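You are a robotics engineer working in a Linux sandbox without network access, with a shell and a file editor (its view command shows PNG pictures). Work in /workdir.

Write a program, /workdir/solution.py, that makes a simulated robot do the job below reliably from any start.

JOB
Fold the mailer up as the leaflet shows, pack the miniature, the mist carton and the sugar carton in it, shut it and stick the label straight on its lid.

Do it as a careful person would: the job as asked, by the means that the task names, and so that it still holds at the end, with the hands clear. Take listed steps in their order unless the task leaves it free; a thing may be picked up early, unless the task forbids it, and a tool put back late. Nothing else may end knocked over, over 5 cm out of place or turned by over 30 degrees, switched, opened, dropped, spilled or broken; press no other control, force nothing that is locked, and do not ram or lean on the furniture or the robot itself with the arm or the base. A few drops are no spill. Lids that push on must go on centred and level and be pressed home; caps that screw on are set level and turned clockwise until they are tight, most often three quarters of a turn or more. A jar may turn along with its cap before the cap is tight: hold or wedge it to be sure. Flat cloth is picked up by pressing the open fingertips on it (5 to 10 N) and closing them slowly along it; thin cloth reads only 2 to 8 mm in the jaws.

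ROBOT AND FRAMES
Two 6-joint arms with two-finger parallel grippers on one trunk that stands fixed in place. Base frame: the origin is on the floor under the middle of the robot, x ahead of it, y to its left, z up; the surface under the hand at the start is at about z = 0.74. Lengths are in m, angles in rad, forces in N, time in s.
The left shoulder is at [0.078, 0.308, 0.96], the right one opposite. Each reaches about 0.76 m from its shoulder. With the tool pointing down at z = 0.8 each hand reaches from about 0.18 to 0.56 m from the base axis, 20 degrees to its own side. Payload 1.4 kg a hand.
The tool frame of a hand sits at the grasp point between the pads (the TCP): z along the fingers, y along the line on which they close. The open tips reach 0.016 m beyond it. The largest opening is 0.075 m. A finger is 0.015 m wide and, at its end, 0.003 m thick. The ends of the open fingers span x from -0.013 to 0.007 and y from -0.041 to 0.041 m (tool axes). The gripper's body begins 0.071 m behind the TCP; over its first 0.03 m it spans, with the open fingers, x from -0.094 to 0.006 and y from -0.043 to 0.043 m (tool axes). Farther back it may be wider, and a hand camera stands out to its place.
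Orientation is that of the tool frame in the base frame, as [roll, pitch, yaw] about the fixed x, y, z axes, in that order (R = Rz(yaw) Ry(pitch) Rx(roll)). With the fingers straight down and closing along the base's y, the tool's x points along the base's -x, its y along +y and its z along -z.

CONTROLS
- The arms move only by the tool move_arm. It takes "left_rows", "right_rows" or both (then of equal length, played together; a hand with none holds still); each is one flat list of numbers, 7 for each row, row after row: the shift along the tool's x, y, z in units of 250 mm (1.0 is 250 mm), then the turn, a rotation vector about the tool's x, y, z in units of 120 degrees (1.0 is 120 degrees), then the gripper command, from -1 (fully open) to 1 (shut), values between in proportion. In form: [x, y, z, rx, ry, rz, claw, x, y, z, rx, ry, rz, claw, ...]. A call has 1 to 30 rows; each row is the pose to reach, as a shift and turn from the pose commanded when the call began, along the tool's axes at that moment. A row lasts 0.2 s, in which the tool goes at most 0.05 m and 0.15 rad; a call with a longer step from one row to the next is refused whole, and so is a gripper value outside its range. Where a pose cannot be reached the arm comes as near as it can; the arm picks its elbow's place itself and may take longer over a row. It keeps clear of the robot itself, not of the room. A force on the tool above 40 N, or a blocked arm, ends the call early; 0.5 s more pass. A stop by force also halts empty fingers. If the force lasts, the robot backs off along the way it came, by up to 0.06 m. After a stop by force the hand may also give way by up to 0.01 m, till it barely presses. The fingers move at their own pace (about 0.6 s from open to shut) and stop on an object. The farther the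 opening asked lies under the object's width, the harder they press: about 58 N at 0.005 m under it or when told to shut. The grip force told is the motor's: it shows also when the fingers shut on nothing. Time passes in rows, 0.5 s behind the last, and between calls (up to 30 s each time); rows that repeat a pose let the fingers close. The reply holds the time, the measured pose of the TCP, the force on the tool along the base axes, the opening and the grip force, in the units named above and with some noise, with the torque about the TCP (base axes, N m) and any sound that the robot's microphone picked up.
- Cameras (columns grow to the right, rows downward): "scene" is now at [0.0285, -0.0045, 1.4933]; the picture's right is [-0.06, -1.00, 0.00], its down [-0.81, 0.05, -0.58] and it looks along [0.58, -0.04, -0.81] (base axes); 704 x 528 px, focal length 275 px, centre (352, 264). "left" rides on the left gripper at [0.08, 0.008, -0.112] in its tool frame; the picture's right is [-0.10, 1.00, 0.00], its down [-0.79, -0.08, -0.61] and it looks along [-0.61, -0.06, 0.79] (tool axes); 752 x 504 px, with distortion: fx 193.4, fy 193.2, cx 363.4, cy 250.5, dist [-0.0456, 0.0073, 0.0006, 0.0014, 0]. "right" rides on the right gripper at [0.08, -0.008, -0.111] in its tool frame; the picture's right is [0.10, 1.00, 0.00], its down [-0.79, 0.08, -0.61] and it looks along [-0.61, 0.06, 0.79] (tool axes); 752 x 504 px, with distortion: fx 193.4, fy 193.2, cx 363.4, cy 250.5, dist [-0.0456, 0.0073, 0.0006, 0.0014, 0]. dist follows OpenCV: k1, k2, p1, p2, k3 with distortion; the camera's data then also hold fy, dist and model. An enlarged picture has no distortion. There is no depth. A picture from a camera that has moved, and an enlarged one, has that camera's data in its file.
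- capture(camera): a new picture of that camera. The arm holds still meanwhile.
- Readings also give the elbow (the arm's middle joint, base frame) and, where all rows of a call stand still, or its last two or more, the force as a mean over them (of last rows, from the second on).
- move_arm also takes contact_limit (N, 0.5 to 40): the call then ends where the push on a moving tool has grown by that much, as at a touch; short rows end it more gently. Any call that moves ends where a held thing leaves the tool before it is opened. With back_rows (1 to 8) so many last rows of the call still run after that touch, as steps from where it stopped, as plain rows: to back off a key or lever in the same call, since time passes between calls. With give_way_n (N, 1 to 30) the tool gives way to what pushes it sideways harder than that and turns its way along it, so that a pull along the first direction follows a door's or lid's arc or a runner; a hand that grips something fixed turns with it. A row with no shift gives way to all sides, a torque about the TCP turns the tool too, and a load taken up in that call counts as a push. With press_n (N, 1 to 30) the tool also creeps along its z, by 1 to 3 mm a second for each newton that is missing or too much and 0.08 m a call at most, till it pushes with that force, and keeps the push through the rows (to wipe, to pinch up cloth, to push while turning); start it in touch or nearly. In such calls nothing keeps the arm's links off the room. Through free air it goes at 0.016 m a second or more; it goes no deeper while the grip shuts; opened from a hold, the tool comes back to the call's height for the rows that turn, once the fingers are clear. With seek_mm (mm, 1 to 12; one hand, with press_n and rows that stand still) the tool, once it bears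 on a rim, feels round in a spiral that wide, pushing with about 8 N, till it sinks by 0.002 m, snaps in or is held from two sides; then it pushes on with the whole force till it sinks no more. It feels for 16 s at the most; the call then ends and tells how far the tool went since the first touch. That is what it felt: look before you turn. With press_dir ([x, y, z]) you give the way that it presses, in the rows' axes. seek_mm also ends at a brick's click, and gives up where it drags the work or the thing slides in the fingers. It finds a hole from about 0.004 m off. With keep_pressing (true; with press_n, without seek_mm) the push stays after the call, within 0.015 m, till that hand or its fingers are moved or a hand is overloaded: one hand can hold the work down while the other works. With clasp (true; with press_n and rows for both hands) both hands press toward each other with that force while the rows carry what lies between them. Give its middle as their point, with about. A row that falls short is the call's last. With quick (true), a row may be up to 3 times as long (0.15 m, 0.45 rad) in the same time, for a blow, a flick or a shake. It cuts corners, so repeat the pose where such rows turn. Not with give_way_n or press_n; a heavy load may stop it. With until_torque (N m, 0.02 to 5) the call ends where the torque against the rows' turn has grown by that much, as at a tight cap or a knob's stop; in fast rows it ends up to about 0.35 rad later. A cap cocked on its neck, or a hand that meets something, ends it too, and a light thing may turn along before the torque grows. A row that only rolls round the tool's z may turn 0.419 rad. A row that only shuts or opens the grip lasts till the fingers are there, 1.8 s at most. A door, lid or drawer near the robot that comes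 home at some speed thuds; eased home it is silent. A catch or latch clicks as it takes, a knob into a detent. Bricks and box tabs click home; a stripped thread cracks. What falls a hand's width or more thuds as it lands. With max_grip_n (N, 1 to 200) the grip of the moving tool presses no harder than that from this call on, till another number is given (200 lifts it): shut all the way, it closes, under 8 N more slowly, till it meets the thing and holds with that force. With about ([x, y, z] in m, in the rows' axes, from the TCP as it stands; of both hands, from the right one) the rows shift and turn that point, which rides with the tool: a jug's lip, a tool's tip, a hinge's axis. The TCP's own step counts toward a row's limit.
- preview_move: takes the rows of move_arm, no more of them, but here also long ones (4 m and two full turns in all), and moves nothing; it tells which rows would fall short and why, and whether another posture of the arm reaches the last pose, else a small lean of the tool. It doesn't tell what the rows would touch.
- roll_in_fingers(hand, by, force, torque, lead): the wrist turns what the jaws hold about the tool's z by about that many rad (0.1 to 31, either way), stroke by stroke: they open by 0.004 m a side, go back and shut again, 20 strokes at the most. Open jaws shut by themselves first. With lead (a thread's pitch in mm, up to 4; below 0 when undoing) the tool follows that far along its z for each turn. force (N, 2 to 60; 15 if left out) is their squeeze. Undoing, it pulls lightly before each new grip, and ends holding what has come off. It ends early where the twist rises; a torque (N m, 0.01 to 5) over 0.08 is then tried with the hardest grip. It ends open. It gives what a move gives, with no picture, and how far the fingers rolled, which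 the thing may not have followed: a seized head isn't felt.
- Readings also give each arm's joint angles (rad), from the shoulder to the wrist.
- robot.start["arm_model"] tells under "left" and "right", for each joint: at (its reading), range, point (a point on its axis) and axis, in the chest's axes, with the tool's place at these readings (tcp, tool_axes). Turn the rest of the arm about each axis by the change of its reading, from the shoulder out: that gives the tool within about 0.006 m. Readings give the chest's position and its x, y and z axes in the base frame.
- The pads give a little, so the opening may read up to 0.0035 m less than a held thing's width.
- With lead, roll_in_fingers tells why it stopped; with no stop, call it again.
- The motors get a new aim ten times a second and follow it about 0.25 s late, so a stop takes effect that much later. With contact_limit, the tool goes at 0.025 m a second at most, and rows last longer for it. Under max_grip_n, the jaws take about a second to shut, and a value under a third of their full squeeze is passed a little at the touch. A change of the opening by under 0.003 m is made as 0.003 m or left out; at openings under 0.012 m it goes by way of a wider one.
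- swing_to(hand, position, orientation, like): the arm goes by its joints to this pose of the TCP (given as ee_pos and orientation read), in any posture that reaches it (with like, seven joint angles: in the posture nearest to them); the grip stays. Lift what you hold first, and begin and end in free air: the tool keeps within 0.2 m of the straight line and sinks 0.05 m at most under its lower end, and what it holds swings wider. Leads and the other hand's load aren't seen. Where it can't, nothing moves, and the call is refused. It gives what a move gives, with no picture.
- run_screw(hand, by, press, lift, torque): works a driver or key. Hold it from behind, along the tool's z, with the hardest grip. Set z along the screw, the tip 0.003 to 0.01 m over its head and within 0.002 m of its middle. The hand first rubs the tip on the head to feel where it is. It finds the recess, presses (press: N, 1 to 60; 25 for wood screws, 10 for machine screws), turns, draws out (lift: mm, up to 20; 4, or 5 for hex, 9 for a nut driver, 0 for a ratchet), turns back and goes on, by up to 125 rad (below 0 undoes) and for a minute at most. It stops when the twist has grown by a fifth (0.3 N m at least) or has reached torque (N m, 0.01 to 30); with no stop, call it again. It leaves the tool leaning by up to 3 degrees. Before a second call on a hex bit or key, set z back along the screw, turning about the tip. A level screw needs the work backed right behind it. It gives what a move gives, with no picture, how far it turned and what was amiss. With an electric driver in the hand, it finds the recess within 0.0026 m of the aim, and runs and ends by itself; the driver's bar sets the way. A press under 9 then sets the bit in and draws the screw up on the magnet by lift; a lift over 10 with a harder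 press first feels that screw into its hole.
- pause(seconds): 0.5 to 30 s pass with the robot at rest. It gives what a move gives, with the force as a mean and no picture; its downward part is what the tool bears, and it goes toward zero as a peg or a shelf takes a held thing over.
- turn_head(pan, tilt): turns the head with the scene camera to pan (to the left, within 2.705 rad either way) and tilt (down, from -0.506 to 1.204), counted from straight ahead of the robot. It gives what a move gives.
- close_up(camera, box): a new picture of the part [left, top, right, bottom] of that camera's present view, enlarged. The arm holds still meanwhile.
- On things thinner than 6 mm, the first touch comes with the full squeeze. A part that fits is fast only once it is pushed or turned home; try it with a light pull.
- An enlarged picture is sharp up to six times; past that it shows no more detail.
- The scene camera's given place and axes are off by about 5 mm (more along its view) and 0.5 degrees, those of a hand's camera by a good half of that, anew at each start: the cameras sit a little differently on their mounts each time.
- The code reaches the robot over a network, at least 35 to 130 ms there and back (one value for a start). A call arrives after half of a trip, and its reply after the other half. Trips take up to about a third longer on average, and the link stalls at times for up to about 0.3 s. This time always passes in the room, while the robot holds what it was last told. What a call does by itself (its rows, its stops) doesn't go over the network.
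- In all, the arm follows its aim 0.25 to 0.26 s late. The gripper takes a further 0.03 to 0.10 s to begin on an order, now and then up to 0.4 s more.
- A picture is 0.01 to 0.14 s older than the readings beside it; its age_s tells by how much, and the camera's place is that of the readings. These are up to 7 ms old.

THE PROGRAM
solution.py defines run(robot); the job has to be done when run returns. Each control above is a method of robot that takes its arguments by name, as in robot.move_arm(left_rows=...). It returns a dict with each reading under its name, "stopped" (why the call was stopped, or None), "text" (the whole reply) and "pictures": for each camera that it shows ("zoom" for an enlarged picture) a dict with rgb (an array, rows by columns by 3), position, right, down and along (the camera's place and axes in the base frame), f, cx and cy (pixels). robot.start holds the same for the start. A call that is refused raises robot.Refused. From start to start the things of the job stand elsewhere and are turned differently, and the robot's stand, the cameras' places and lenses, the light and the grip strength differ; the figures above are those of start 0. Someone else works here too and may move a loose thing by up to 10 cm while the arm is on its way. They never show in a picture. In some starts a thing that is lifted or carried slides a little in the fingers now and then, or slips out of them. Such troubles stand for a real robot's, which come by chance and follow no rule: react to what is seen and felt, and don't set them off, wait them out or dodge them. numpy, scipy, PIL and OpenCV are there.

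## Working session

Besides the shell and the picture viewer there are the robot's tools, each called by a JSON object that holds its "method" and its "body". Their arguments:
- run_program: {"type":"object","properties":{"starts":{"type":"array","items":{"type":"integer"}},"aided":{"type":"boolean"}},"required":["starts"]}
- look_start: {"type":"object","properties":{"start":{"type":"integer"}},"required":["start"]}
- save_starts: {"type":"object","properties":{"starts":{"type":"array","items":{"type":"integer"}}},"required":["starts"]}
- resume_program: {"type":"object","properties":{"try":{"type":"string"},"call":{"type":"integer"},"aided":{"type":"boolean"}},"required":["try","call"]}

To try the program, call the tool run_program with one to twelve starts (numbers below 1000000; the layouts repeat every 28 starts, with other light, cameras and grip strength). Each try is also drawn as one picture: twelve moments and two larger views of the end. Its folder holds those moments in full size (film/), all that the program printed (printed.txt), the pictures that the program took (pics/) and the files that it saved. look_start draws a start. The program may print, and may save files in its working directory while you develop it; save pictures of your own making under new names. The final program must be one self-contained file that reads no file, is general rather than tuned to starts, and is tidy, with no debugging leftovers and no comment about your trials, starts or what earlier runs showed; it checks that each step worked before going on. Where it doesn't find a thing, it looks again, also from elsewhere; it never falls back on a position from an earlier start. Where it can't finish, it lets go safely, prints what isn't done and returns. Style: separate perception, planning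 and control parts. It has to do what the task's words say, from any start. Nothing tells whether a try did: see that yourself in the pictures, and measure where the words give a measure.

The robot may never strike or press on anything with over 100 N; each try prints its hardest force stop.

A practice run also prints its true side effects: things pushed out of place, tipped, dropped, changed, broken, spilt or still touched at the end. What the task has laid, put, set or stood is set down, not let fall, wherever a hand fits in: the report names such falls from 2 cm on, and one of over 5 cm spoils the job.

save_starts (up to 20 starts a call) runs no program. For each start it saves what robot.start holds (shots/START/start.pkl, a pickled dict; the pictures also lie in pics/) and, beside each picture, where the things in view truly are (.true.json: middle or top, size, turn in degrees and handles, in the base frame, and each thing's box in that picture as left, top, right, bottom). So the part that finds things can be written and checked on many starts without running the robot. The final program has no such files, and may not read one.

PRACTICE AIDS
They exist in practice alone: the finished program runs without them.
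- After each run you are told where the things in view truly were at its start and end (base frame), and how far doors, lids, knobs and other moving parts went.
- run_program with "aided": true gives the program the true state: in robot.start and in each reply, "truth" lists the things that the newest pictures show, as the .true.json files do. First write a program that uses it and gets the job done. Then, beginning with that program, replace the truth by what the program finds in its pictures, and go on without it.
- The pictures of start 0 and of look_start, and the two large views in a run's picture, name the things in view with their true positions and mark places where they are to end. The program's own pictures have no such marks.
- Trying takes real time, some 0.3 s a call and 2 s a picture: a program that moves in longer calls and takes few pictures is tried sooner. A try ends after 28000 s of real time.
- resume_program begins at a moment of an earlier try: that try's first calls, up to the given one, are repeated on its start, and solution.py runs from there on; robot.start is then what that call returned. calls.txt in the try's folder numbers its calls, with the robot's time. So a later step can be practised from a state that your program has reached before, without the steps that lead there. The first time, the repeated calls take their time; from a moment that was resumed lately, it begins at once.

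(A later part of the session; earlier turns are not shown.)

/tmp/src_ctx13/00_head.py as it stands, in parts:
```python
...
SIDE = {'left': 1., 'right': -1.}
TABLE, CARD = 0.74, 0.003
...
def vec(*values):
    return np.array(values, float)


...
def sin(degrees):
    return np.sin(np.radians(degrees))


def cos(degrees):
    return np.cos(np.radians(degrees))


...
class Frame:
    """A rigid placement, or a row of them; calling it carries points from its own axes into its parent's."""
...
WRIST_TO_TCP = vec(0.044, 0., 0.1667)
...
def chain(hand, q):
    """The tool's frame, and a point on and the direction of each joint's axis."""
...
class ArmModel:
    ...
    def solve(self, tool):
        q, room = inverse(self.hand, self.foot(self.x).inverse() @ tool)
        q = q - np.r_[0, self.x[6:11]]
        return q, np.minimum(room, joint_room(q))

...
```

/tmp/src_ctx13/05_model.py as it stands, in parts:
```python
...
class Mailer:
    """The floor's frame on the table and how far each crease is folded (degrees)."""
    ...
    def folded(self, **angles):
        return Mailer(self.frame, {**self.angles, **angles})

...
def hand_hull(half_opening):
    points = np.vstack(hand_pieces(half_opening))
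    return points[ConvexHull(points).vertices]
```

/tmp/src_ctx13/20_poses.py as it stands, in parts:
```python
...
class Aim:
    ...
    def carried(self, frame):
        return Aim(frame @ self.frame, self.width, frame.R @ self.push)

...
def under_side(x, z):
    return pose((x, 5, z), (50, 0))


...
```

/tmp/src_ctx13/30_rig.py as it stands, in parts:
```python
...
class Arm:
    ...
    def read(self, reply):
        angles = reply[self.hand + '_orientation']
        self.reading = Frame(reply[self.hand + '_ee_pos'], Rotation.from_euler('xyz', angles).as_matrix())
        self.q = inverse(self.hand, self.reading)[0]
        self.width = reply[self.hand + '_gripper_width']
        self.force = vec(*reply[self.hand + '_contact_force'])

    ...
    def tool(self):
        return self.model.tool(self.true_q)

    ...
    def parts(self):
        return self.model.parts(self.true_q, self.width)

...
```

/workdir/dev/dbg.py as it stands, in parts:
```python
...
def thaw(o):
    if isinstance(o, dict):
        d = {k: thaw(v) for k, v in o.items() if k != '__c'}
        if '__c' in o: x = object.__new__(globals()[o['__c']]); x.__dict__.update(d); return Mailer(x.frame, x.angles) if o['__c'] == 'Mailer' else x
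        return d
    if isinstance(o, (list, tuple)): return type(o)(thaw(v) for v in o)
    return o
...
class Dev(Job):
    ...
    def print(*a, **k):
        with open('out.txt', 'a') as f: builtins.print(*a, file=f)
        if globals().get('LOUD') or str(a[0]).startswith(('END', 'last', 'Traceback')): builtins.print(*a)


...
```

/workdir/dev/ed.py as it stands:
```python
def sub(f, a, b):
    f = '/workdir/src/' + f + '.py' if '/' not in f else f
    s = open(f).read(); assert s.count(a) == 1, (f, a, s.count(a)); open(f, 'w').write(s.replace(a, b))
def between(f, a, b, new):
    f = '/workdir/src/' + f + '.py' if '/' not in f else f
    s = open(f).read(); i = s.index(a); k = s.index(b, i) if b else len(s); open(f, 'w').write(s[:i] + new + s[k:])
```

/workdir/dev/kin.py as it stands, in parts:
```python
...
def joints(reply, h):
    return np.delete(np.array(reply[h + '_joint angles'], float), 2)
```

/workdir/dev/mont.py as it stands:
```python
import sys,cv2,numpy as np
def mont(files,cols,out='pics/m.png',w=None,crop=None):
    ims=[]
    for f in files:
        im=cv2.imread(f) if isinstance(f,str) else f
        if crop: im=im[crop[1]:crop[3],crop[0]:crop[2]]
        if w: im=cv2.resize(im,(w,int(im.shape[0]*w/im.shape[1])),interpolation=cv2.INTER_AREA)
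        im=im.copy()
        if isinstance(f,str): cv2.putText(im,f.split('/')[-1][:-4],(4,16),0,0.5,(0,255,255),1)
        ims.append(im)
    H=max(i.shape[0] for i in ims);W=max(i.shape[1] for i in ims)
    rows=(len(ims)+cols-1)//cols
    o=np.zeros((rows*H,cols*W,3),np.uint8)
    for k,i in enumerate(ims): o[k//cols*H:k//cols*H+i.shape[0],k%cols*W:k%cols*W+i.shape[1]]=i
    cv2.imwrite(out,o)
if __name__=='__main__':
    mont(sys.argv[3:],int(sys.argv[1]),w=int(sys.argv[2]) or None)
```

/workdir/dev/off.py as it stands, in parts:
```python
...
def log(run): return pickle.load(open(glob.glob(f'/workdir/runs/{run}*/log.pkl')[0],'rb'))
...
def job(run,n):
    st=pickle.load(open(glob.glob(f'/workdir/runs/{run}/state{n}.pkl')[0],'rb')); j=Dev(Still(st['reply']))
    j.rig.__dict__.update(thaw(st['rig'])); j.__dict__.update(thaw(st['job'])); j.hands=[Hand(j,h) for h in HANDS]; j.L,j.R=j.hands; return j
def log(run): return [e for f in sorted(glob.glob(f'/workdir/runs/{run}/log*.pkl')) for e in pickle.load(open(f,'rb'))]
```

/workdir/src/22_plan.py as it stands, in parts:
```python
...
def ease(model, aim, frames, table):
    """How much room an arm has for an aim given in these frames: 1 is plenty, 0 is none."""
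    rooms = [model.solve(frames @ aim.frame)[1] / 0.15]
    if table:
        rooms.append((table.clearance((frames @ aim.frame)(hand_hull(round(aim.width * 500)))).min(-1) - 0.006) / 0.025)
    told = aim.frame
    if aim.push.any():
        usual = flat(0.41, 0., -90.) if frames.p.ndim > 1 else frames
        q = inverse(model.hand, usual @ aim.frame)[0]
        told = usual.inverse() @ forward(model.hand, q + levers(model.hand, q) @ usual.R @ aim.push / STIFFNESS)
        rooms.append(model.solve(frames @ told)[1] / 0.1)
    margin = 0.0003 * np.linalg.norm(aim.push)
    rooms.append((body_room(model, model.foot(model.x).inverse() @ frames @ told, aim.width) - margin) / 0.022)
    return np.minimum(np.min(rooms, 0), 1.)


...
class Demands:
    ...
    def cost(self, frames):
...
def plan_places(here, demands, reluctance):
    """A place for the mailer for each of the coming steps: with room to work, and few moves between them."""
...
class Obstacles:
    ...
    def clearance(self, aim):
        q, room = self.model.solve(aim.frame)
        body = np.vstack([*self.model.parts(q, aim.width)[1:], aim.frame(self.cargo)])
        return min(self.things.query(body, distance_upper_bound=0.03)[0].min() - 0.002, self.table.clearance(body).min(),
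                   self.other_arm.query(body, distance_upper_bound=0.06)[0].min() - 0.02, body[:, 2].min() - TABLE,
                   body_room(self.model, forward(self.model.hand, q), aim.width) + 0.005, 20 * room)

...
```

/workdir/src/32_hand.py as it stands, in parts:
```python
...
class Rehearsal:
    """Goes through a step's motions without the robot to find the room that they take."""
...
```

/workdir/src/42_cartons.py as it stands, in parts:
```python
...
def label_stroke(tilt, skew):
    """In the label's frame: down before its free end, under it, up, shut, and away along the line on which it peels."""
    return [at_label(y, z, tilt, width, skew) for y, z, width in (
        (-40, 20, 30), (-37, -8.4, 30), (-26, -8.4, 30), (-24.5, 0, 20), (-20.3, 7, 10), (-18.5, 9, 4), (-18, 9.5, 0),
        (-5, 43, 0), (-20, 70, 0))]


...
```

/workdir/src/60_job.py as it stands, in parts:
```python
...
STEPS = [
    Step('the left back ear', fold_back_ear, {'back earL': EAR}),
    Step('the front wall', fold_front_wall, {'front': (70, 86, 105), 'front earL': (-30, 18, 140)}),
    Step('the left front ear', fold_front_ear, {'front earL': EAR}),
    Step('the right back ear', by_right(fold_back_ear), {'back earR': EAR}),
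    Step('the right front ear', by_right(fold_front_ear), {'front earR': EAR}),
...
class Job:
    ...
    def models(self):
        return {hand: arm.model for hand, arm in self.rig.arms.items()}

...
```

View /workdir/pics/m.png

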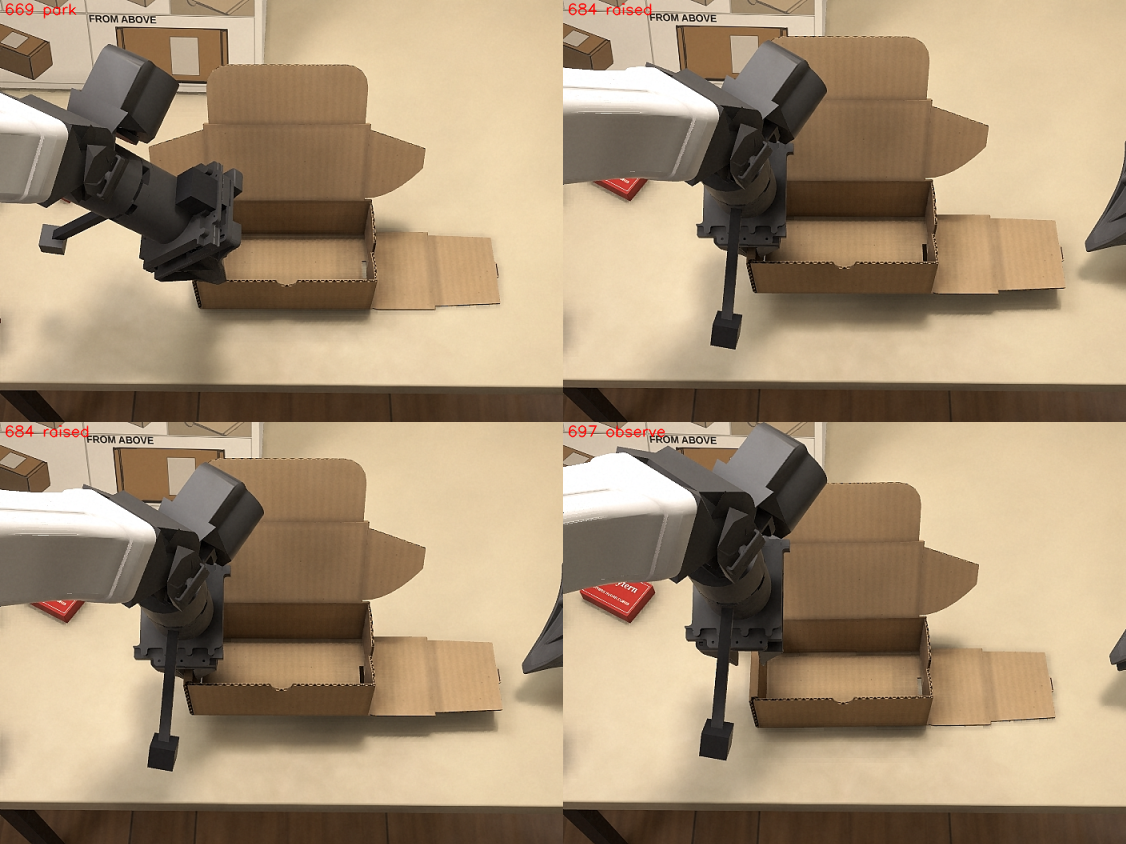

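```bash
cd /workdir && cat > /tmp/t5.py <<'EOF'
exec(open('/workdir/dev/off.py').read())
j=job('087_start187',654); L=log('087_start187')
for n in (684,734):
    e=[e for e in L if e['n']==n][0]; box=thaw(e['seen']); a=thaw(e['arms'])['right']
    print(box.frame.p,box.frame.yaw,j.table.feeder.frame.p,j.table.feeder.frame.yaw, thaw(e['C'])(vec(0.485,-0.481,0.74)), 'lag',a.lag)
    for z in (50,29,8):
        aim=under_side(255,z).carried(box.frame); q,room=a.model.solve(aim.frame); parts=a.model.parts(q,aim.width)
        print(z,q.round(2),round(room,2),[round(j.table.clearance(p).min(),3) for p in parts],[round(p[:,2].min()-TABLE,3) for p in parts])
EOF
python3 /tmp/t5.py
```

```text
[ 0.3885 -0.0035  0.74  ] -89.83333333333333 [ 0.474  -0.4812  0.74  ] -76.55937217100114 [ 0.475  -0.4817  0.74  ] lag [ 0.0035 -0.0003  0.0005]
50 [-0.27  0.86  1.61  0.96  0.71 -0.38] 0.55 [np.float64(0.305), np.float64(0.131), np.float64(0.069), np.float64(0.037), np.float64(0.094), np.float64(0.076), np.float64(0.043), np.float64(0.06), np.float64(0.099), np.float64(0.086)] [np.float64(0.178), np.float64(0.205), np.float64(0.137), np.float64(0.112), np.float64(0.05), np.float64(0.048), np.float64(0.073), np.float64(0.102), np.float64(0.105), np.float64(0.135)]
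29 [-0.27  0.91  1.61  0.9   0.71 -0.38] 0.61 [np.float64(0.296), np.float64(0.11), np.float64(0.05), np.float64(0.016), np.float64(0.089), np.float64(0.075), np.float64(0.04), np.float64(0.043), np.float64(0.088), np.float64(0.07)] [np.float64(0.178), np.float64(0.184), np.float64(0.116), np.float64(0.091), np.float64(0.029), np.float64(0.027), np.float64(0.052), np.float64(0.081), np.float64(0.084), np.float64(0.114)]
8 [-0.27  0.97  1.61  0.85  0.71 -0.38] 0.66 [np.float64(0.286), np.float64(0.09), np.float64(0.035), np.float64(-0.003), np.float64(0.089), np.float64(0.075), np.float64(0.04), np.float64(0.028), np.float64(0.083), np.float64(0.057)] [np.float64(0.178), np.float64(0.163), np.float64(0.095), np.float64(0.07), np.float64(0.008), np.float64(0.006), np.float64(0.031), np.float64(0.06), np.float64(0.063), np.float64(0.093)]
[0.3905 0.001  0.74  ] -89.49999999999999 [ 0.474  -0.4812  0.74  ] -76.55937217100114 [ 0.475  -0.4817  0.74  ] lag [ 0.005  -0.0006  0.0025]
50 [-0.25  0.87  1.6   0.95  0.71 -0.37] 0.55 [np.float64(0.305), np.float64(0.132), np.float64(0.07), np.float64(0.038), np.float64(0.097), np.float64(0.08), np.float64(0.047), np.float64(0.062), np.float64(0.097), np.float64(0.088)] [np.float64(0.178), np.float64(0.205), np.float64(0.137), np.float64(0.112), np.float64(0.05), np.float64(0.048), np.float64(0.073), np.float64(0.102), np.float64(0.105), np.float64(0.135)]
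29 [-0.25  0.92  1.6   0.9   0.71 -0.37] 0.61 [np.float64(0.295), np.float64(0.111), np.float64(0.052), np.float64(0.017), np.float64(0.093), np.float64(0.079), np.float64(0.044), np.float64(0.046), np.float64(0.087), np.float64(0.072)] [np.float64(0.178), np.float64(0.184), np.float64(0.116), np.float64(0.091), np.float64(0.029), np.float64(0.027), np.float64(0.052), np.float64(0.081), np.float64(0.084), np.float64(0.114)]
8 [-0.25  0.97  1.6   0.85  0.71 -0.37] 0.66 [np.float64(0.285), np.float64(0.091), np.float64(0.036), np.float64(-0.001), np.float64(0.093), np.float64(0.079), np.float64(0.044), np.float64(0.03), np.float64(0.081), np.float64(0.06)] [np.float64(0.178), np.float64(0.163), np.float64(0.095), np.float64(0.07), np.float64(0.008), np.float64(0.006), np.float64(0.031), np.float64(0.06), np.float64(0.063), np.float64(0.093)]
```

```bash
cd /workdir && grep -n "def hand_pieces" -B3 -A32 src/*.py | cut -d- -f3- | cut -c1-170; grep -n "def parts" -A16 src/*.py | cut -c1-190; grep -n "class Table" -A32 src/05_model.py; grep -n "hand_hull" src/*.py | cut -c1-120
```

```text
@lru_cache(maxsize=None)
src/05_model.py:152:def hand_pieces(half_opening):
    """Points on the fingers, the body, the motor, the camera and its stalk in the tool's frame (opening in mm)."""
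    finger = []
    for up in np.r_[0:0.03:0.005, 0.03:0.087:0.008]:
        a, b, thick = (np.interp(up, FINGER[:, 0], FINGER[:, k]) for k in (1, 2, 3))
        finger += [(x, half_opening / 1000 + t, TIP - up) for x in np.linspace(a, b, 2 + int((b - a) / 0.014)) for t in (0, thick)]
    motor = [(-0.044 + 0.03 * cos(a), 0.03 * sin(a), z) for a in range(0, 360, 45) for z in np.arange(-0.2, -0.095, 0.02)]
    return [np.array(finger), finger * vec(1, -1, 1), lattice(mm(-94, -43, -100), mm(6, 43, -71), 0.018), np.array(motor),
            lattice(mm(62, -26, -140), mm(104, 26, -100), 0.02), lattice(mm(-15, -8, -140), mm(75, 8, -125), 0.02)]


@lru_cache(maxsize=None)
def hand_hull(half_opening):
    points = np.vstack(hand_pieces(half_opening))
    return points[ConvexHull(points).vertices]
src/00_head.py:226:    def parts(self, q, width):
src/00_head.py-227-        """The arm's links and the pieces of its hand, each as points round a convex body."""
src/00_head.py-228-        tool, joints, axes = chain(self.hand, q + np.r_[0, self.x[6:11]])
src/00_head.py-229-        ends = [*joints[1:5], joints[4] + SIDE[self.hand] * 0.085 * axes[4]]
src/00_head.py-230-        links = [(np.linspace(a, b, 8)[:, None] + radius * BALL).reshape(-1, 3)
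src/00_head.py-231-                 for a, b, radius in zip(ends, ends[1:], (0.04, 0.033, 0.03, 0.03))]
src/00_head.py-232-        foot = self.foot(self.x)
src/00_head.py-233-        return [foot(link) for link in links] + [foot(tool(piece)) for piece in hand_pieces(round(width * 500))]
--
src/30_rig.py:51:    def parts(self):
src/30_rig.py-52-        return self.model.parts(self.true_q, self.width)
src/30_rig.py-53-
src/30_rig.py-54-    def refit(self, sights):
src/30_rig.py-55-        fit_arm(self.model, sights)
src/30_rig.py-56-        self.aim = Aim(self.model.tool(self.goal), self.aim.width)
src/30_rig.py-57-
src/30_rig.py-58-    def shift(self, height):
src/30_rig.py-59-        self.model.x = self.model.x + height * np.eye(len(self.model.x))[2]
src/30_rig.py-60-        self.aim = self.aim.shifted(height * UP)
src/30_rig.py-61-
src/30_rig.py-62-    def advance(self, aim):
src/30_rig.py-63-        """Carry the plan on to an aim; gives what the motors have to be told for it."""
src/30_rig.py-64-        goal, _ = self.model.solve(aim.frame)
src/30_rig.py-65-        joints = chain(self.hand, goal)[1]
src/30_rig.py-66-        friction = FRICTION + vec(0, 0.019, 0, 0, 0, 0) * (np.linalg.norm(joints[4] - joints[0]) - 0.35)
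src/30_rig.py-67-        limit = np.maximum(friction, np.abs(self.lead) - np.abs(goal - self.goal))
126:class Table:
127-    """The table's front and left edges, and what stands on it: the feeder, and the leaflet or the wall behind."""
128-
129-    ACROSS = np.arange(-0.75, 0.75, 0.005)
130-
131-    def __init__(self, front, left, far, feeder):
132-        self.front, self.left, self.feeder = front, left, feeder
133-        far = np.where(self.ACROSS < left - 0.02, far, np.interp(left - 0.02, self.ACROSS, far))
134-        self.far = grey_erosion(far, structure=-3 * np.abs(np.arange(-0.1, 0.101, 0.005)))
135-
136-    def inside(self, points):
137-        """How far points lie inside the edges."""
138-        return np.minimum(points[..., 0] - self.front, self.left - points[..., 1])
139-
140-    def clearance(self, points):
141-        """How far points are from what stands on the table."""
142-        behind = np.interp(points[..., 1], self.ACROSS, self.far) + 0.15 * (points[..., 2] - TABLE) - points[..., 0]
143-        return np.minimum(behind, self.feeder.distance(points))
144-
145-
146-# Height over the fingertip, the finger's two edges (tool x) and its thickness there, in mm.
147-FINGER = np.array([(0, -6, 4, 2.5), (4, -11, 6, 3), (16, -22, 6, 4.5), (28, -34, 6, 6), (48, -58, 6, 14), (60, -78, 6, 19),
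148-                   (68, -98, 6, 22), (86, -98, 6, 22)]) / 1000
149-
150-
151-@lru_cache(maxsize=None)
152-def hand_pieces(half_opening):
153-    """Points on the fingers, the body, the motor, the camera and its stalk in the tool's frame (opening in mm)."""
154-    finger = []
155-    for up in np.r_[0:0.03:0.005, 0.03:0.087:0.008]:
156-        a, b, thick = (np.interp(up, FINGER[:, 0], FINGER[:, k]) for k in (1, 2, 3))
157-        finger += [(x, half_opening / 1000 + t, TIP - up) for x in np.linspace(a, b, 2 + int((b - a) / 0.014)) for t in (0, thick)]
158-    motor = [(-0.044 + 0.03 * cos(a), 0.03 * sin(a), z) for a in range(0, 360, 45) for z in np.arange(-0.2, -0.095, 0.02)]
src/05_model.py:164:def hand_hull(half_opening):
src/22_plan.py:32:        rooms.append((table.clearance((frames @ aim.frame)(hand_hull(round(aim.width * 500)))).min(-1)
```

```bash
cd /workdir && sed -n 128,225p src/00_head.py
```

```text
# Arm kinematics
# ----------------------------------------------------------------------------------------------

Q_LO = vec(-2.583, -1.536, 0.035, -1.536, 0.035, -2.059)
Q_HI = vec(3.019, 2.059, 3.054, 1.536, 3.107, 2.059)
UPPER_ARM, FOREARM, FOREARM_BEND, WRIST = 0.264, 0.2522, 0.2402, 0.0738
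WRIST_TO_TCP = vec(0.044, 0., 0.1667)
TIP = 0.016
OPEN = 0.075
DOWN = np.diag([-1., 1., -1.])
STIFFNESS = vec(80., 80., 80., 10., 10., 10.)   # N m / rad
BALL = np.r_[np.eye(3), -np.eye(3), list(product((-0.577, 0.577), repeat=3))]


def shoulder(hand):
    return vec(0.06, 0.3 * SIDE[hand], 0.96)


def chain(hand, q):
    """The tool's frame, and a point on and the direction of each joint's axis."""
    s = SIDE[hand]
    A = rotv([0, 0, -s * q[0]])

    def link(length, angle):
        return length * (A[:, 0] * np.sin(angle) + A[:, 2] * np.cos(angle))

    pitch = q[1] + q[2] + q[3]
    p1 = shoulder(hand) + 0.02 * A[:, 0]
    p2 = p1 + link(UPPER_ARM, q[1])
    p3 = p2 + link(FOREARM, q[1] + q[2] - FOREARM_BEND)
    p4 = p3 + link(WRIST, pitch)
    B = A @ rotv([0, pitch, 0])
    R = B @ rotv([-s * (q[4] - np.pi / 2), 0, 0]) @ rotv([0, 0, -s * q[5]])
    points = np.array([shoulder(hand), p1, p2, p3, p4, p4])
    axes = np.array([-s * A[:, 2], A[:, 1], A[:, 1], A[:, 1], -s * B[:, 0], -s * R[:, 2]])
    return Frame(p4 + R @ WRIST_TO_TCP, R), points, axes


def forward(hand, q):
    return chain(hand, q)[0]


def joint_room(q):
    return np.minimum(q - Q_LO, Q_HI - q).min(-1)


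def inverse(hand, tool):
    """Joint angles for a tool frame and the least room to a joint's end (negative: out of reach)."""
    s = SIDE[hand]
    x, y, z = (tool.p - tool.R @ WRIST_TO_TCP - shoulder(hand)).T
    yaw = np.arctan2(y, x)
    rows = tool.R.T.swapaxes(0, 1)
    ahead, aside = np.cos(yaw) * rows[0] + np.sin(yaw) * rows[1], np.cos(yaw) * rows[1] - np.sin(yaw) * rows[0]
    pitch = np.arctan2(ahead[2], rows[2][2]) % (2 * np.pi)
    r, z = np.hypot(x, y) - 0.02 - WRIST * np.sin(pitch), z - WRIST * np.cos(pitch)
    c = (r * r + z * z - UPPER_ARM ** 2 - FOREARM ** 2) / (2 * UPPER_ARM * FOREARM)
    bend = np.arccos(np.clip(c, -1, 1))
    lift = np.arctan2(r, z) - np.arctan2(FOREARM * np.sin(bend), UPPER_ARM + FOREARM * np.cos(bend))
    elbow = bend + FOREARM_BEND
    q = vec(-s * yaw, lift, elbow, pitch - lift - elbow, np.pi / 2 + s * np.arcsin(np.clip(aside[2], -1, 1)),
            -s * np.arctan2(aside[0], aside[1])).T
    return q, np.minimum(joint_room(q), (UPPER_ARM + FOREARM - np.hypot(r, z)) / 0.15)


def levers(hand, q):
    """How the fingertips move with each joint."""
    tool, points, axes = chain(hand, q)
    return np.cross(axes, tool(vec(0, 0, TIP)) - points)


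class ArmModel:
    """Where the tool and its camera truly are, given the joint angles."""

    # Standard deviations of: the arm's foot (shift, turn), five joint zeros, the camera's mount (shift, turn).
    SPREAD = vec(.012, .012, .006, .02, .02, .02, .02, .02, .04, .04, .05, .002, .002, .002, .004, .004, .004)

    def __init__(self, hand):
        self.hand = hand
        self.x = np.zeros(len(self.SPREAD))
        self.shyness = 0.   # the further distance from the robot's body that refused moves have taught it

    def foot(self, x):
        origin = shoulder(self.hand)
        return Frame(origin).nudged(x) @ Frame(-origin)

    def tool(self, q, x=None):
        x = self.x if x is None else x
        return self.foot(x) @ forward(self.hand, q + np.r_[0, x[6:11]])

    def camera(self, q, mount, x=None):
        x = self.x if x is None else x
        return self.tool(q, x) @ mount.nudged(x[11:])

    def solve(self, tool):
        q, room = inverse(self.hand, self.foot(self.x).inverse() @ tool)
        q = q - np.r_[0, self.x[6:11]]
        return q, np.minimum(room, joint_room(q))
```

```bash
cd /workdir && cat > /tmp/e5.py <<'EOF'
exec(open('/workdir/dev/ed.py').read())
sub('00_head','''    def parts(self, q, width):
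''','''    def wrist_motor(self, q, tool):
        """The middle of the motor that stands out from the wrist."""
        roll = SIDE[self.hand] * (q[..., 5:] + self.x[10])
        return tool.p - tool.R @ WRIST_TO_TCP - 0.085 * (np.cos(roll) * tool.R[..., 0] + np.sin(roll) * tool.R[..., 1])

    def parts(self, q, width):
''')
sub('00_head','''        tool, joints, axes = chain(self.hand, q + np.r_[0, self.x[6:11]])
        ends = [*joints[1:5], joints[4] + SIDE[self.hand] * 0.085 * axes[4]]
''','''        tool, joints, _ = chain(self.hand, q + np.r_[0, self.x[6:11]])
        ends = [*joints[1:5], self.wrist_motor(q, tool)]
''')
sub('22_plan','''    rooms = [model.solve(frames @ aim.frame)[1] / 0.15]
    if table:
        rooms.append((table.clearance((frames @ aim.frame)(hand_hull(round(aim.width * 500)))).min(-1) - 0.006) / 0.025)
''','''    tool = frames @ aim.frame
    q, room = model.solve(tool)
    rooms = [room / 0.15]
    if table:
        rooms.append((table.clearance(tool(hand_hull(round(aim.width * 500)))).min(-1) - 0.006) / 0.025)
        rooms.append((table.clearance(model.wrist_motor(q, tool)) - 0.034) / 0.02)
''')
EOF
python3 /tmp/e5.py; cat > dev/plans.py <<'EOF'
exec(open('/workdir/dev/off.py').read())
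for run in sys.argv[1:]:
    n=min(int(f.split('state')[-1][:-4]) for f in glob.glob(f'/workdir/runs/{run}/state*.pkl')); j=job(run,n)
    ways={w:min(ease(j.models['right'],a,j.label,None) for a in label_stroke(*w)) for w in product((40,33,26),(22,11,0))}
    j.tilt,j.skew=w=max(ways,key=lambda w:min(.5,ways[w]))
    shapes=[Mailer(Frame())]
    for step in STEPS: shapes.append(shapes[-1].folded(**step.usual))
    D=[Rehearsal(j,s,sh).demands for s,sh in zip(STEPS,shapes)]; P=plan_places(j.box.frame,D,1.)
    c=[d.cost(Frame([p.p],[p.R]))[0] for p,d in zip(P,D)]
    print(run,int(run.split('start')[1])%28,w,round(ways[w],2),' '.join(f'{k}:({p.p[0]*1000:.0f},{p.p[1]*1000:.0f},{p.yaw:.0f})={x:.1f}' for k,(p,x) in enumerate(zip(P,c)) if x>0.8 or k==6),flush=True)
EOF
export OMP_NUM_THREADS=1 OPENBLAS_NUM_THREADS=1
python3 dev/plans.py 083_start140 083_start141 076_start2 076_start31 087_start144 087_start173 087_start174 076_start7 087_start8 087_start177 > /tmp/p1.txt 2>&1 &
python3 dev/plans.py 080_start10 087_start151 083_start152 083_start153 087_start154 076_start43 087_start156 087_start17 087_start186 087_start187 > /tmp/p2.txt 2>&1; wait; cat /tmp/p1.txt /tmp/p2.txt
```

```text
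083_start140 0 (40, 22) 1.0 6:(365,-40,-90)=0.3
083_start141 1 (40, 22) 1.0 6:(403,80,-80)=0.0
076_start2 2 (40, 22) 1.0 6:(415,-0,-110)=0.1
076_start31 3 (40, 22) 1.0 6:(365,20,-90)=0.1
087_start144 4 (40, 22) 1.0 6:(415,-20,-100)=0.0
087_start173 5 (40, 22) 1.0 6:(390,80,-90)=0.0
087_start174 6 (33, 22) 0.61 5:(403,-20,-80)=1.2 6:(403,140,-90)=0.0
076_start7 7 (40, 22) 1.0 6:(428,60,-90)=0.0
087_start8 8 (40, 22) 1.0 6:(415,-80,-110)=0.1
087_start177 9 (40, 22) 1.0 6:(403,-140,-100)=0.1
080_start10 10 (40, 22) 1.0 6:(415,-0,-90)=0.0
087_start151 11 (40, 22) 1.0 6:(415,60,-80)=0.0 14:(390,-0,-90)=0.9
083_start152 12 (40, 22) 1.0 6:(415,60,-90)=0.0
083_start153 13 (40, 22) 1.0 6:(415,120,-90)=0.0 14:(390,-0,-90)=0.9
087_start154 14 (40, 11) 1.0 6:(428,-20,-100)=0.0
076_start43 15 (40, 22) 1.0 5:(403,-20,-90)=0.9 6:(415,80,-90)=0.0 14:(390,-0,-90)=0.9
087_start156 16 (40, 22) 1.0 6:(428,80,-90)=0.0
087_start17 17 (40, 22) 1.0 6:(403,60,-90)=0.0
087_start186 18 (40, 22) 1.0 6:(428,60,-80)=0.0
087_start187 19 (40, 22) 1.0 6:(378,-20,-80)=0.1
```

```bash
cd /workdir && ls && ls src dev && wc -l src/*
```

```text
__pycache__
dev
pics
runs
shots
solution.py
src
start0
dev:
all.py
alldry.sh
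base.py
chk.py
clicks.py
close1.py
dbg.py
dry.py
e1.py
e10.py
e11.py
e12.py
e13.py
e14.py
e2.py
e3.py
e4.py
e5.py
e6.py
e7.py
e8.py
e9.py
ed.py
f1.py
f2.py
f3.py
f4.py
f5.py
f6.py
f7.py
final.py
g1.py
g2.py
g3.py
g4.py
g5.py
geom.py
h1.py
h2.py
h3.py
h4.py
h5.py
k1.py
k2.py
k3.py
k4.py
k5.py
k6.py
kin.py
light.py
lp.py
mk.sh
mont.py
o.sh
off.py
p13.py
plans.py
pt.py
scan.py
see.py
show.sh
spheres.pkl

src:
00_head.py
05_model.py
10_see.py
12_things.py
14_mailer.py
20_poses.py
22_plan.py
30_rig.py
32_hand.py
40_fold.py
42_cartons.py
60_job.py
   238 src/00_head.py
   166 src/05_model.py
   153 src/10_see.py
    97 src/12_things.py
   133 src/14_mailer.py
   220 src/20_poses.py
   259 src/22_plan.py
   214 src/30_rig.py
   149 src/32_hand.py
   362 src/40_fold.py
   165 src/42_cartons.py
   334 src/60_job.py
  2490 total
```

```bash
cd /workdir && cat dev/final.py && cat dev/dry.py | head -60
```

```text
"""Builds the final solution.py from src."""
import ast, glob, re, sys, collections
lines = [l for f in sorted(glob.glob('/workdir/src/*.py')) for l in open(f)]
text = ''.join(l for l in lines if not ('# DEV' in l or '.note(' in l or '.keep(' in l))
tree = ast.parse(text)
used = collections.Counter([n.id for n in ast.walk(tree) if isinstance(n, ast.Name) and isinstance(n.ctx, ast.Load)] + [n.attr for n in ast.walk(tree) if isinstance(n, ast.Attribute) and isinstance(n.ctx, ast.Load)])
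for n in ast.walk(tree):
    names = []
    if isinstance(n, (ast.FunctionDef, ast.ClassDef)): names = [n.name]
    elif isinstance(n, (ast.Import, ast.ImportFrom)): names = [a.asname or a.name for a in n.names]
    elif isinstance(n, ast.Name) and isinstance(n.ctx, ast.Store): names = [n.id]
    elif isinstance(n, ast.Attribute) and isinstance(n.ctx, ast.Store): names = [n.attr]
    for name in names:
        if not used[name] and not name.startswith('_') and name != 'run': print('unused', name, n.lineno)
for fn in [n for n in ast.walk(tree) if isinstance(n, ast.FunctionDef)]:
    loads = {n.id for n in ast.walk(fn) if isinstance(n, ast.Name) and isinstance(n.ctx, ast.Load)}
    stores = {n.id for n in ast.walk(fn) if isinstance(n, ast.Name) and isinstance(n.ctx, ast.Store)} | {a.arg for a in fn.args.args}
    odd = [s for s in stores - loads if s not in ('_', 'self')]
    if odd: print('unused local', fn.name, odd)
open(sys.argv[1] if len(sys.argv) > 1 else '/workdir/solution.py', 'w').write(text)
print(len(text.splitlines()), 'lines; longest', max(map(len, text.splitlines())))
exec(open('/workdir/dev/off.py').read())
class Fake:
    Refused=Exception
    def __init__(s):
        s.F={h:parked(ArmModel(h)).frame for h in HANDS}; s.w={h:OPEN for h in HANDS}; s.t=0; s.block=0; s.clamped=False; s.start=s.rep(); s.click=False
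    def rep(s,text=''):
        r={'t':s.t,'stopped':None,'text':text}
        for h in HANDS:
            r[h+'_ee_pos']=s.F[h].p; r[h+'_orientation']=Rotation.from_matrix(s.F[h].R).as_euler('xyz'); r[h+'_gripper_width']=s.w[h]; r[h+'_contact_force']=[0,0,0]
        return r
    def preview_move(s,**k): return {'text':''}
    def pause(s,seconds): s.t+=seconds; return s.rep()
    def move_arm(s,**k):
        for h in HANDS:
            if h+'_rows' in k:
                r=np.reshape(k[h+'_rows'],(-1,7)); n=len(r); r=r[-1]; s.F[h]=s.F[h]@Frame(r[:3]*.25,rotv(r[3:6]*np.radians(120))); w=(1-r[6])*OPEN/2
                if h=='left' and s.block:
                    if w<s.block: w=s.block; s.clamped=True
                    elif s.clamped: s.block=0; s.clamped=False
                s.w[h]=w
        s.t+=0.2*n+0.65
        return s.rep('heard: click' if any(abs(w-0.032)<1e-4 for w in s.w.values()) and np.random.rand()<0.7 else '')
class Dry(Dev):
    verbose=False
    def keep(s): pass
    def trace(s,*a): pass
    def note(s,t,*h):
        if t and not h and not t.startswith(("take","felt")) and (not t.startswith('places') or s.step==0): print('  ',s.step,t)
    def observe(s,d=(),**e): s.box=s.box.folded(**e); s.recognised=True
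    def locate_label(s): pass
    def back_angle(s): return s.box.angles['back']
    def lies_flat(s,p): return np.random.rand()<0.3
    def label_offset(s,e): return Frame()
    def locate(s,n): return s.cartons[n]
    def locate_from_hand(s,n): s.rig.robot.r.block=s.cartons[n].size[1]; return s.cartons[n]
    def begin(s,k): s.step=k; s.t0=time.process_time()
    def end(s,k):
        if time.process_time()-s.t0>8: print('  slow',k,round(time.process_time()-s.t0))
def drag_carton(job,name,real=drag_carton):
    c=job.cartons[name]; s=choose_drag(job.obstacles('left',without=name),c)[1]; real(job,name); job.cartons[name]=Block(Frame(s)@c.frame,c.size); print('drag',name,s)
Hand.lag=np.zeros(3)
lies_in=lid_is_down=lambda *a:True
label_offset=lambda *a:Frame()
Rig.settle=lambda *a,**k:None
def dry(run):
    n=min(int(f.split('state')[-1][:-4]) for f in glob.glob(f'/workdir/runs/{run}/state*.pkl')); s=job(run,n); j=Dry(Fake())
    for k in ('tint','label','table','box','cartons','tilt','skew'): setattr(j,k,getattr(s,k))
    for h in HANDS: j.rig.arms[h].model.x=s.models[h].x; j.rig.arms[h].restart(j.rig.arms[h].command)
    print('START',run,j.tilt,j.skew); t=time.process_time()
    try: j.work()
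    except Trouble as e: print('END',e)
    print('sim',round(j.rig.reply['t']),'calls',j.rig.robot.n,'cpu',round(time.process_time()-t))
if __name__=='__main__':
    for i in sys.argv[1:]: dry(i)
```

```bash
cd /workdir && (timeout 500 python3 dev/dry.py 087_start187 087_start8 2>&1 | tail -40); python3 dev/final.py
```

```text
START 087_start187 40 22
   0 places 390,-60,-90:0.0 390,-60,-90:0.0 390,-60,-90:0.0 390,-60,-90:0.0 378,-20,-80:0.1 378,-20,-80:0.7 378,-20,-80:0.1 390,-0,-90:0.0 390,-0,-90:0.0 390,-0,-90:0.0 390,-0,-90:0.0 390,-0,-90:0.0 415,-40,-90:0.0 415,-40,-90:0.0 415,-40,-90:0.0
   0 aside miniature [0.53 0.31 0.74] 90
   0 aside sugar carton [0.44  0.415 0.74 ] 180
   0 slid 13/13 to [ 0.39 -0.06] -90
   4 slid 8/8 to [ 0.378 -0.02 ] -80
   5 aside mist carton [0.32  0.415 0.74 ] -120
   7 drawn 6/6 to [ 0.39 -0.  ] -90
   12 drawn 6/6 to [ 0.415 -0.04 ] -90
   14 label (array([0., 0., 0.]), np.float64(0.0))
sim 943 calls 790 cpu 10
START 087_start8 40 22
   0 places 378,-40,-90:0.0 378,-40,-90:0.0 378,-40,-90:0.0 390,-80,-80:0.0 390,-80,-80:0.0 390,-80,-80:0.0 415,-80,-110:0.1 365,-20,-90:0.1 365,-20,-90:0.1 365,-20,-90:0.1 365,-20,-90:0.1 365,-20,-90:0.2 403,-20,-90:0.0 403,-20,-90:0.0 403,-20,-90:0.1
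drag mist carton [-0.0174  0.0985  0.    ]
   0 aside mist carton [0.515 0.355 0.74 ] 90
   0 slid 15/15 to [ 0.378 -0.04 ] -90
   3 slid 7/7 to [ 0.39 -0.08] -80
   6 drawn 10/10 to [ 0.415 -0.08 ] -110
   7 drawn 11/11 to [ 0.365 -0.02 ] -90
   12 drawn 5/5 to [ 0.403 -0.02 ] -90
   14 label (array([0., 0., 0.]), np.float64(0.0))
sim 1030 calls 830 cpu 13
unused local holds ['width']
unused local follow ['most', 'speed']
unused local lies_flat ['panel']
unused local label_offset ['expected']
2449 lines; longest 149
```

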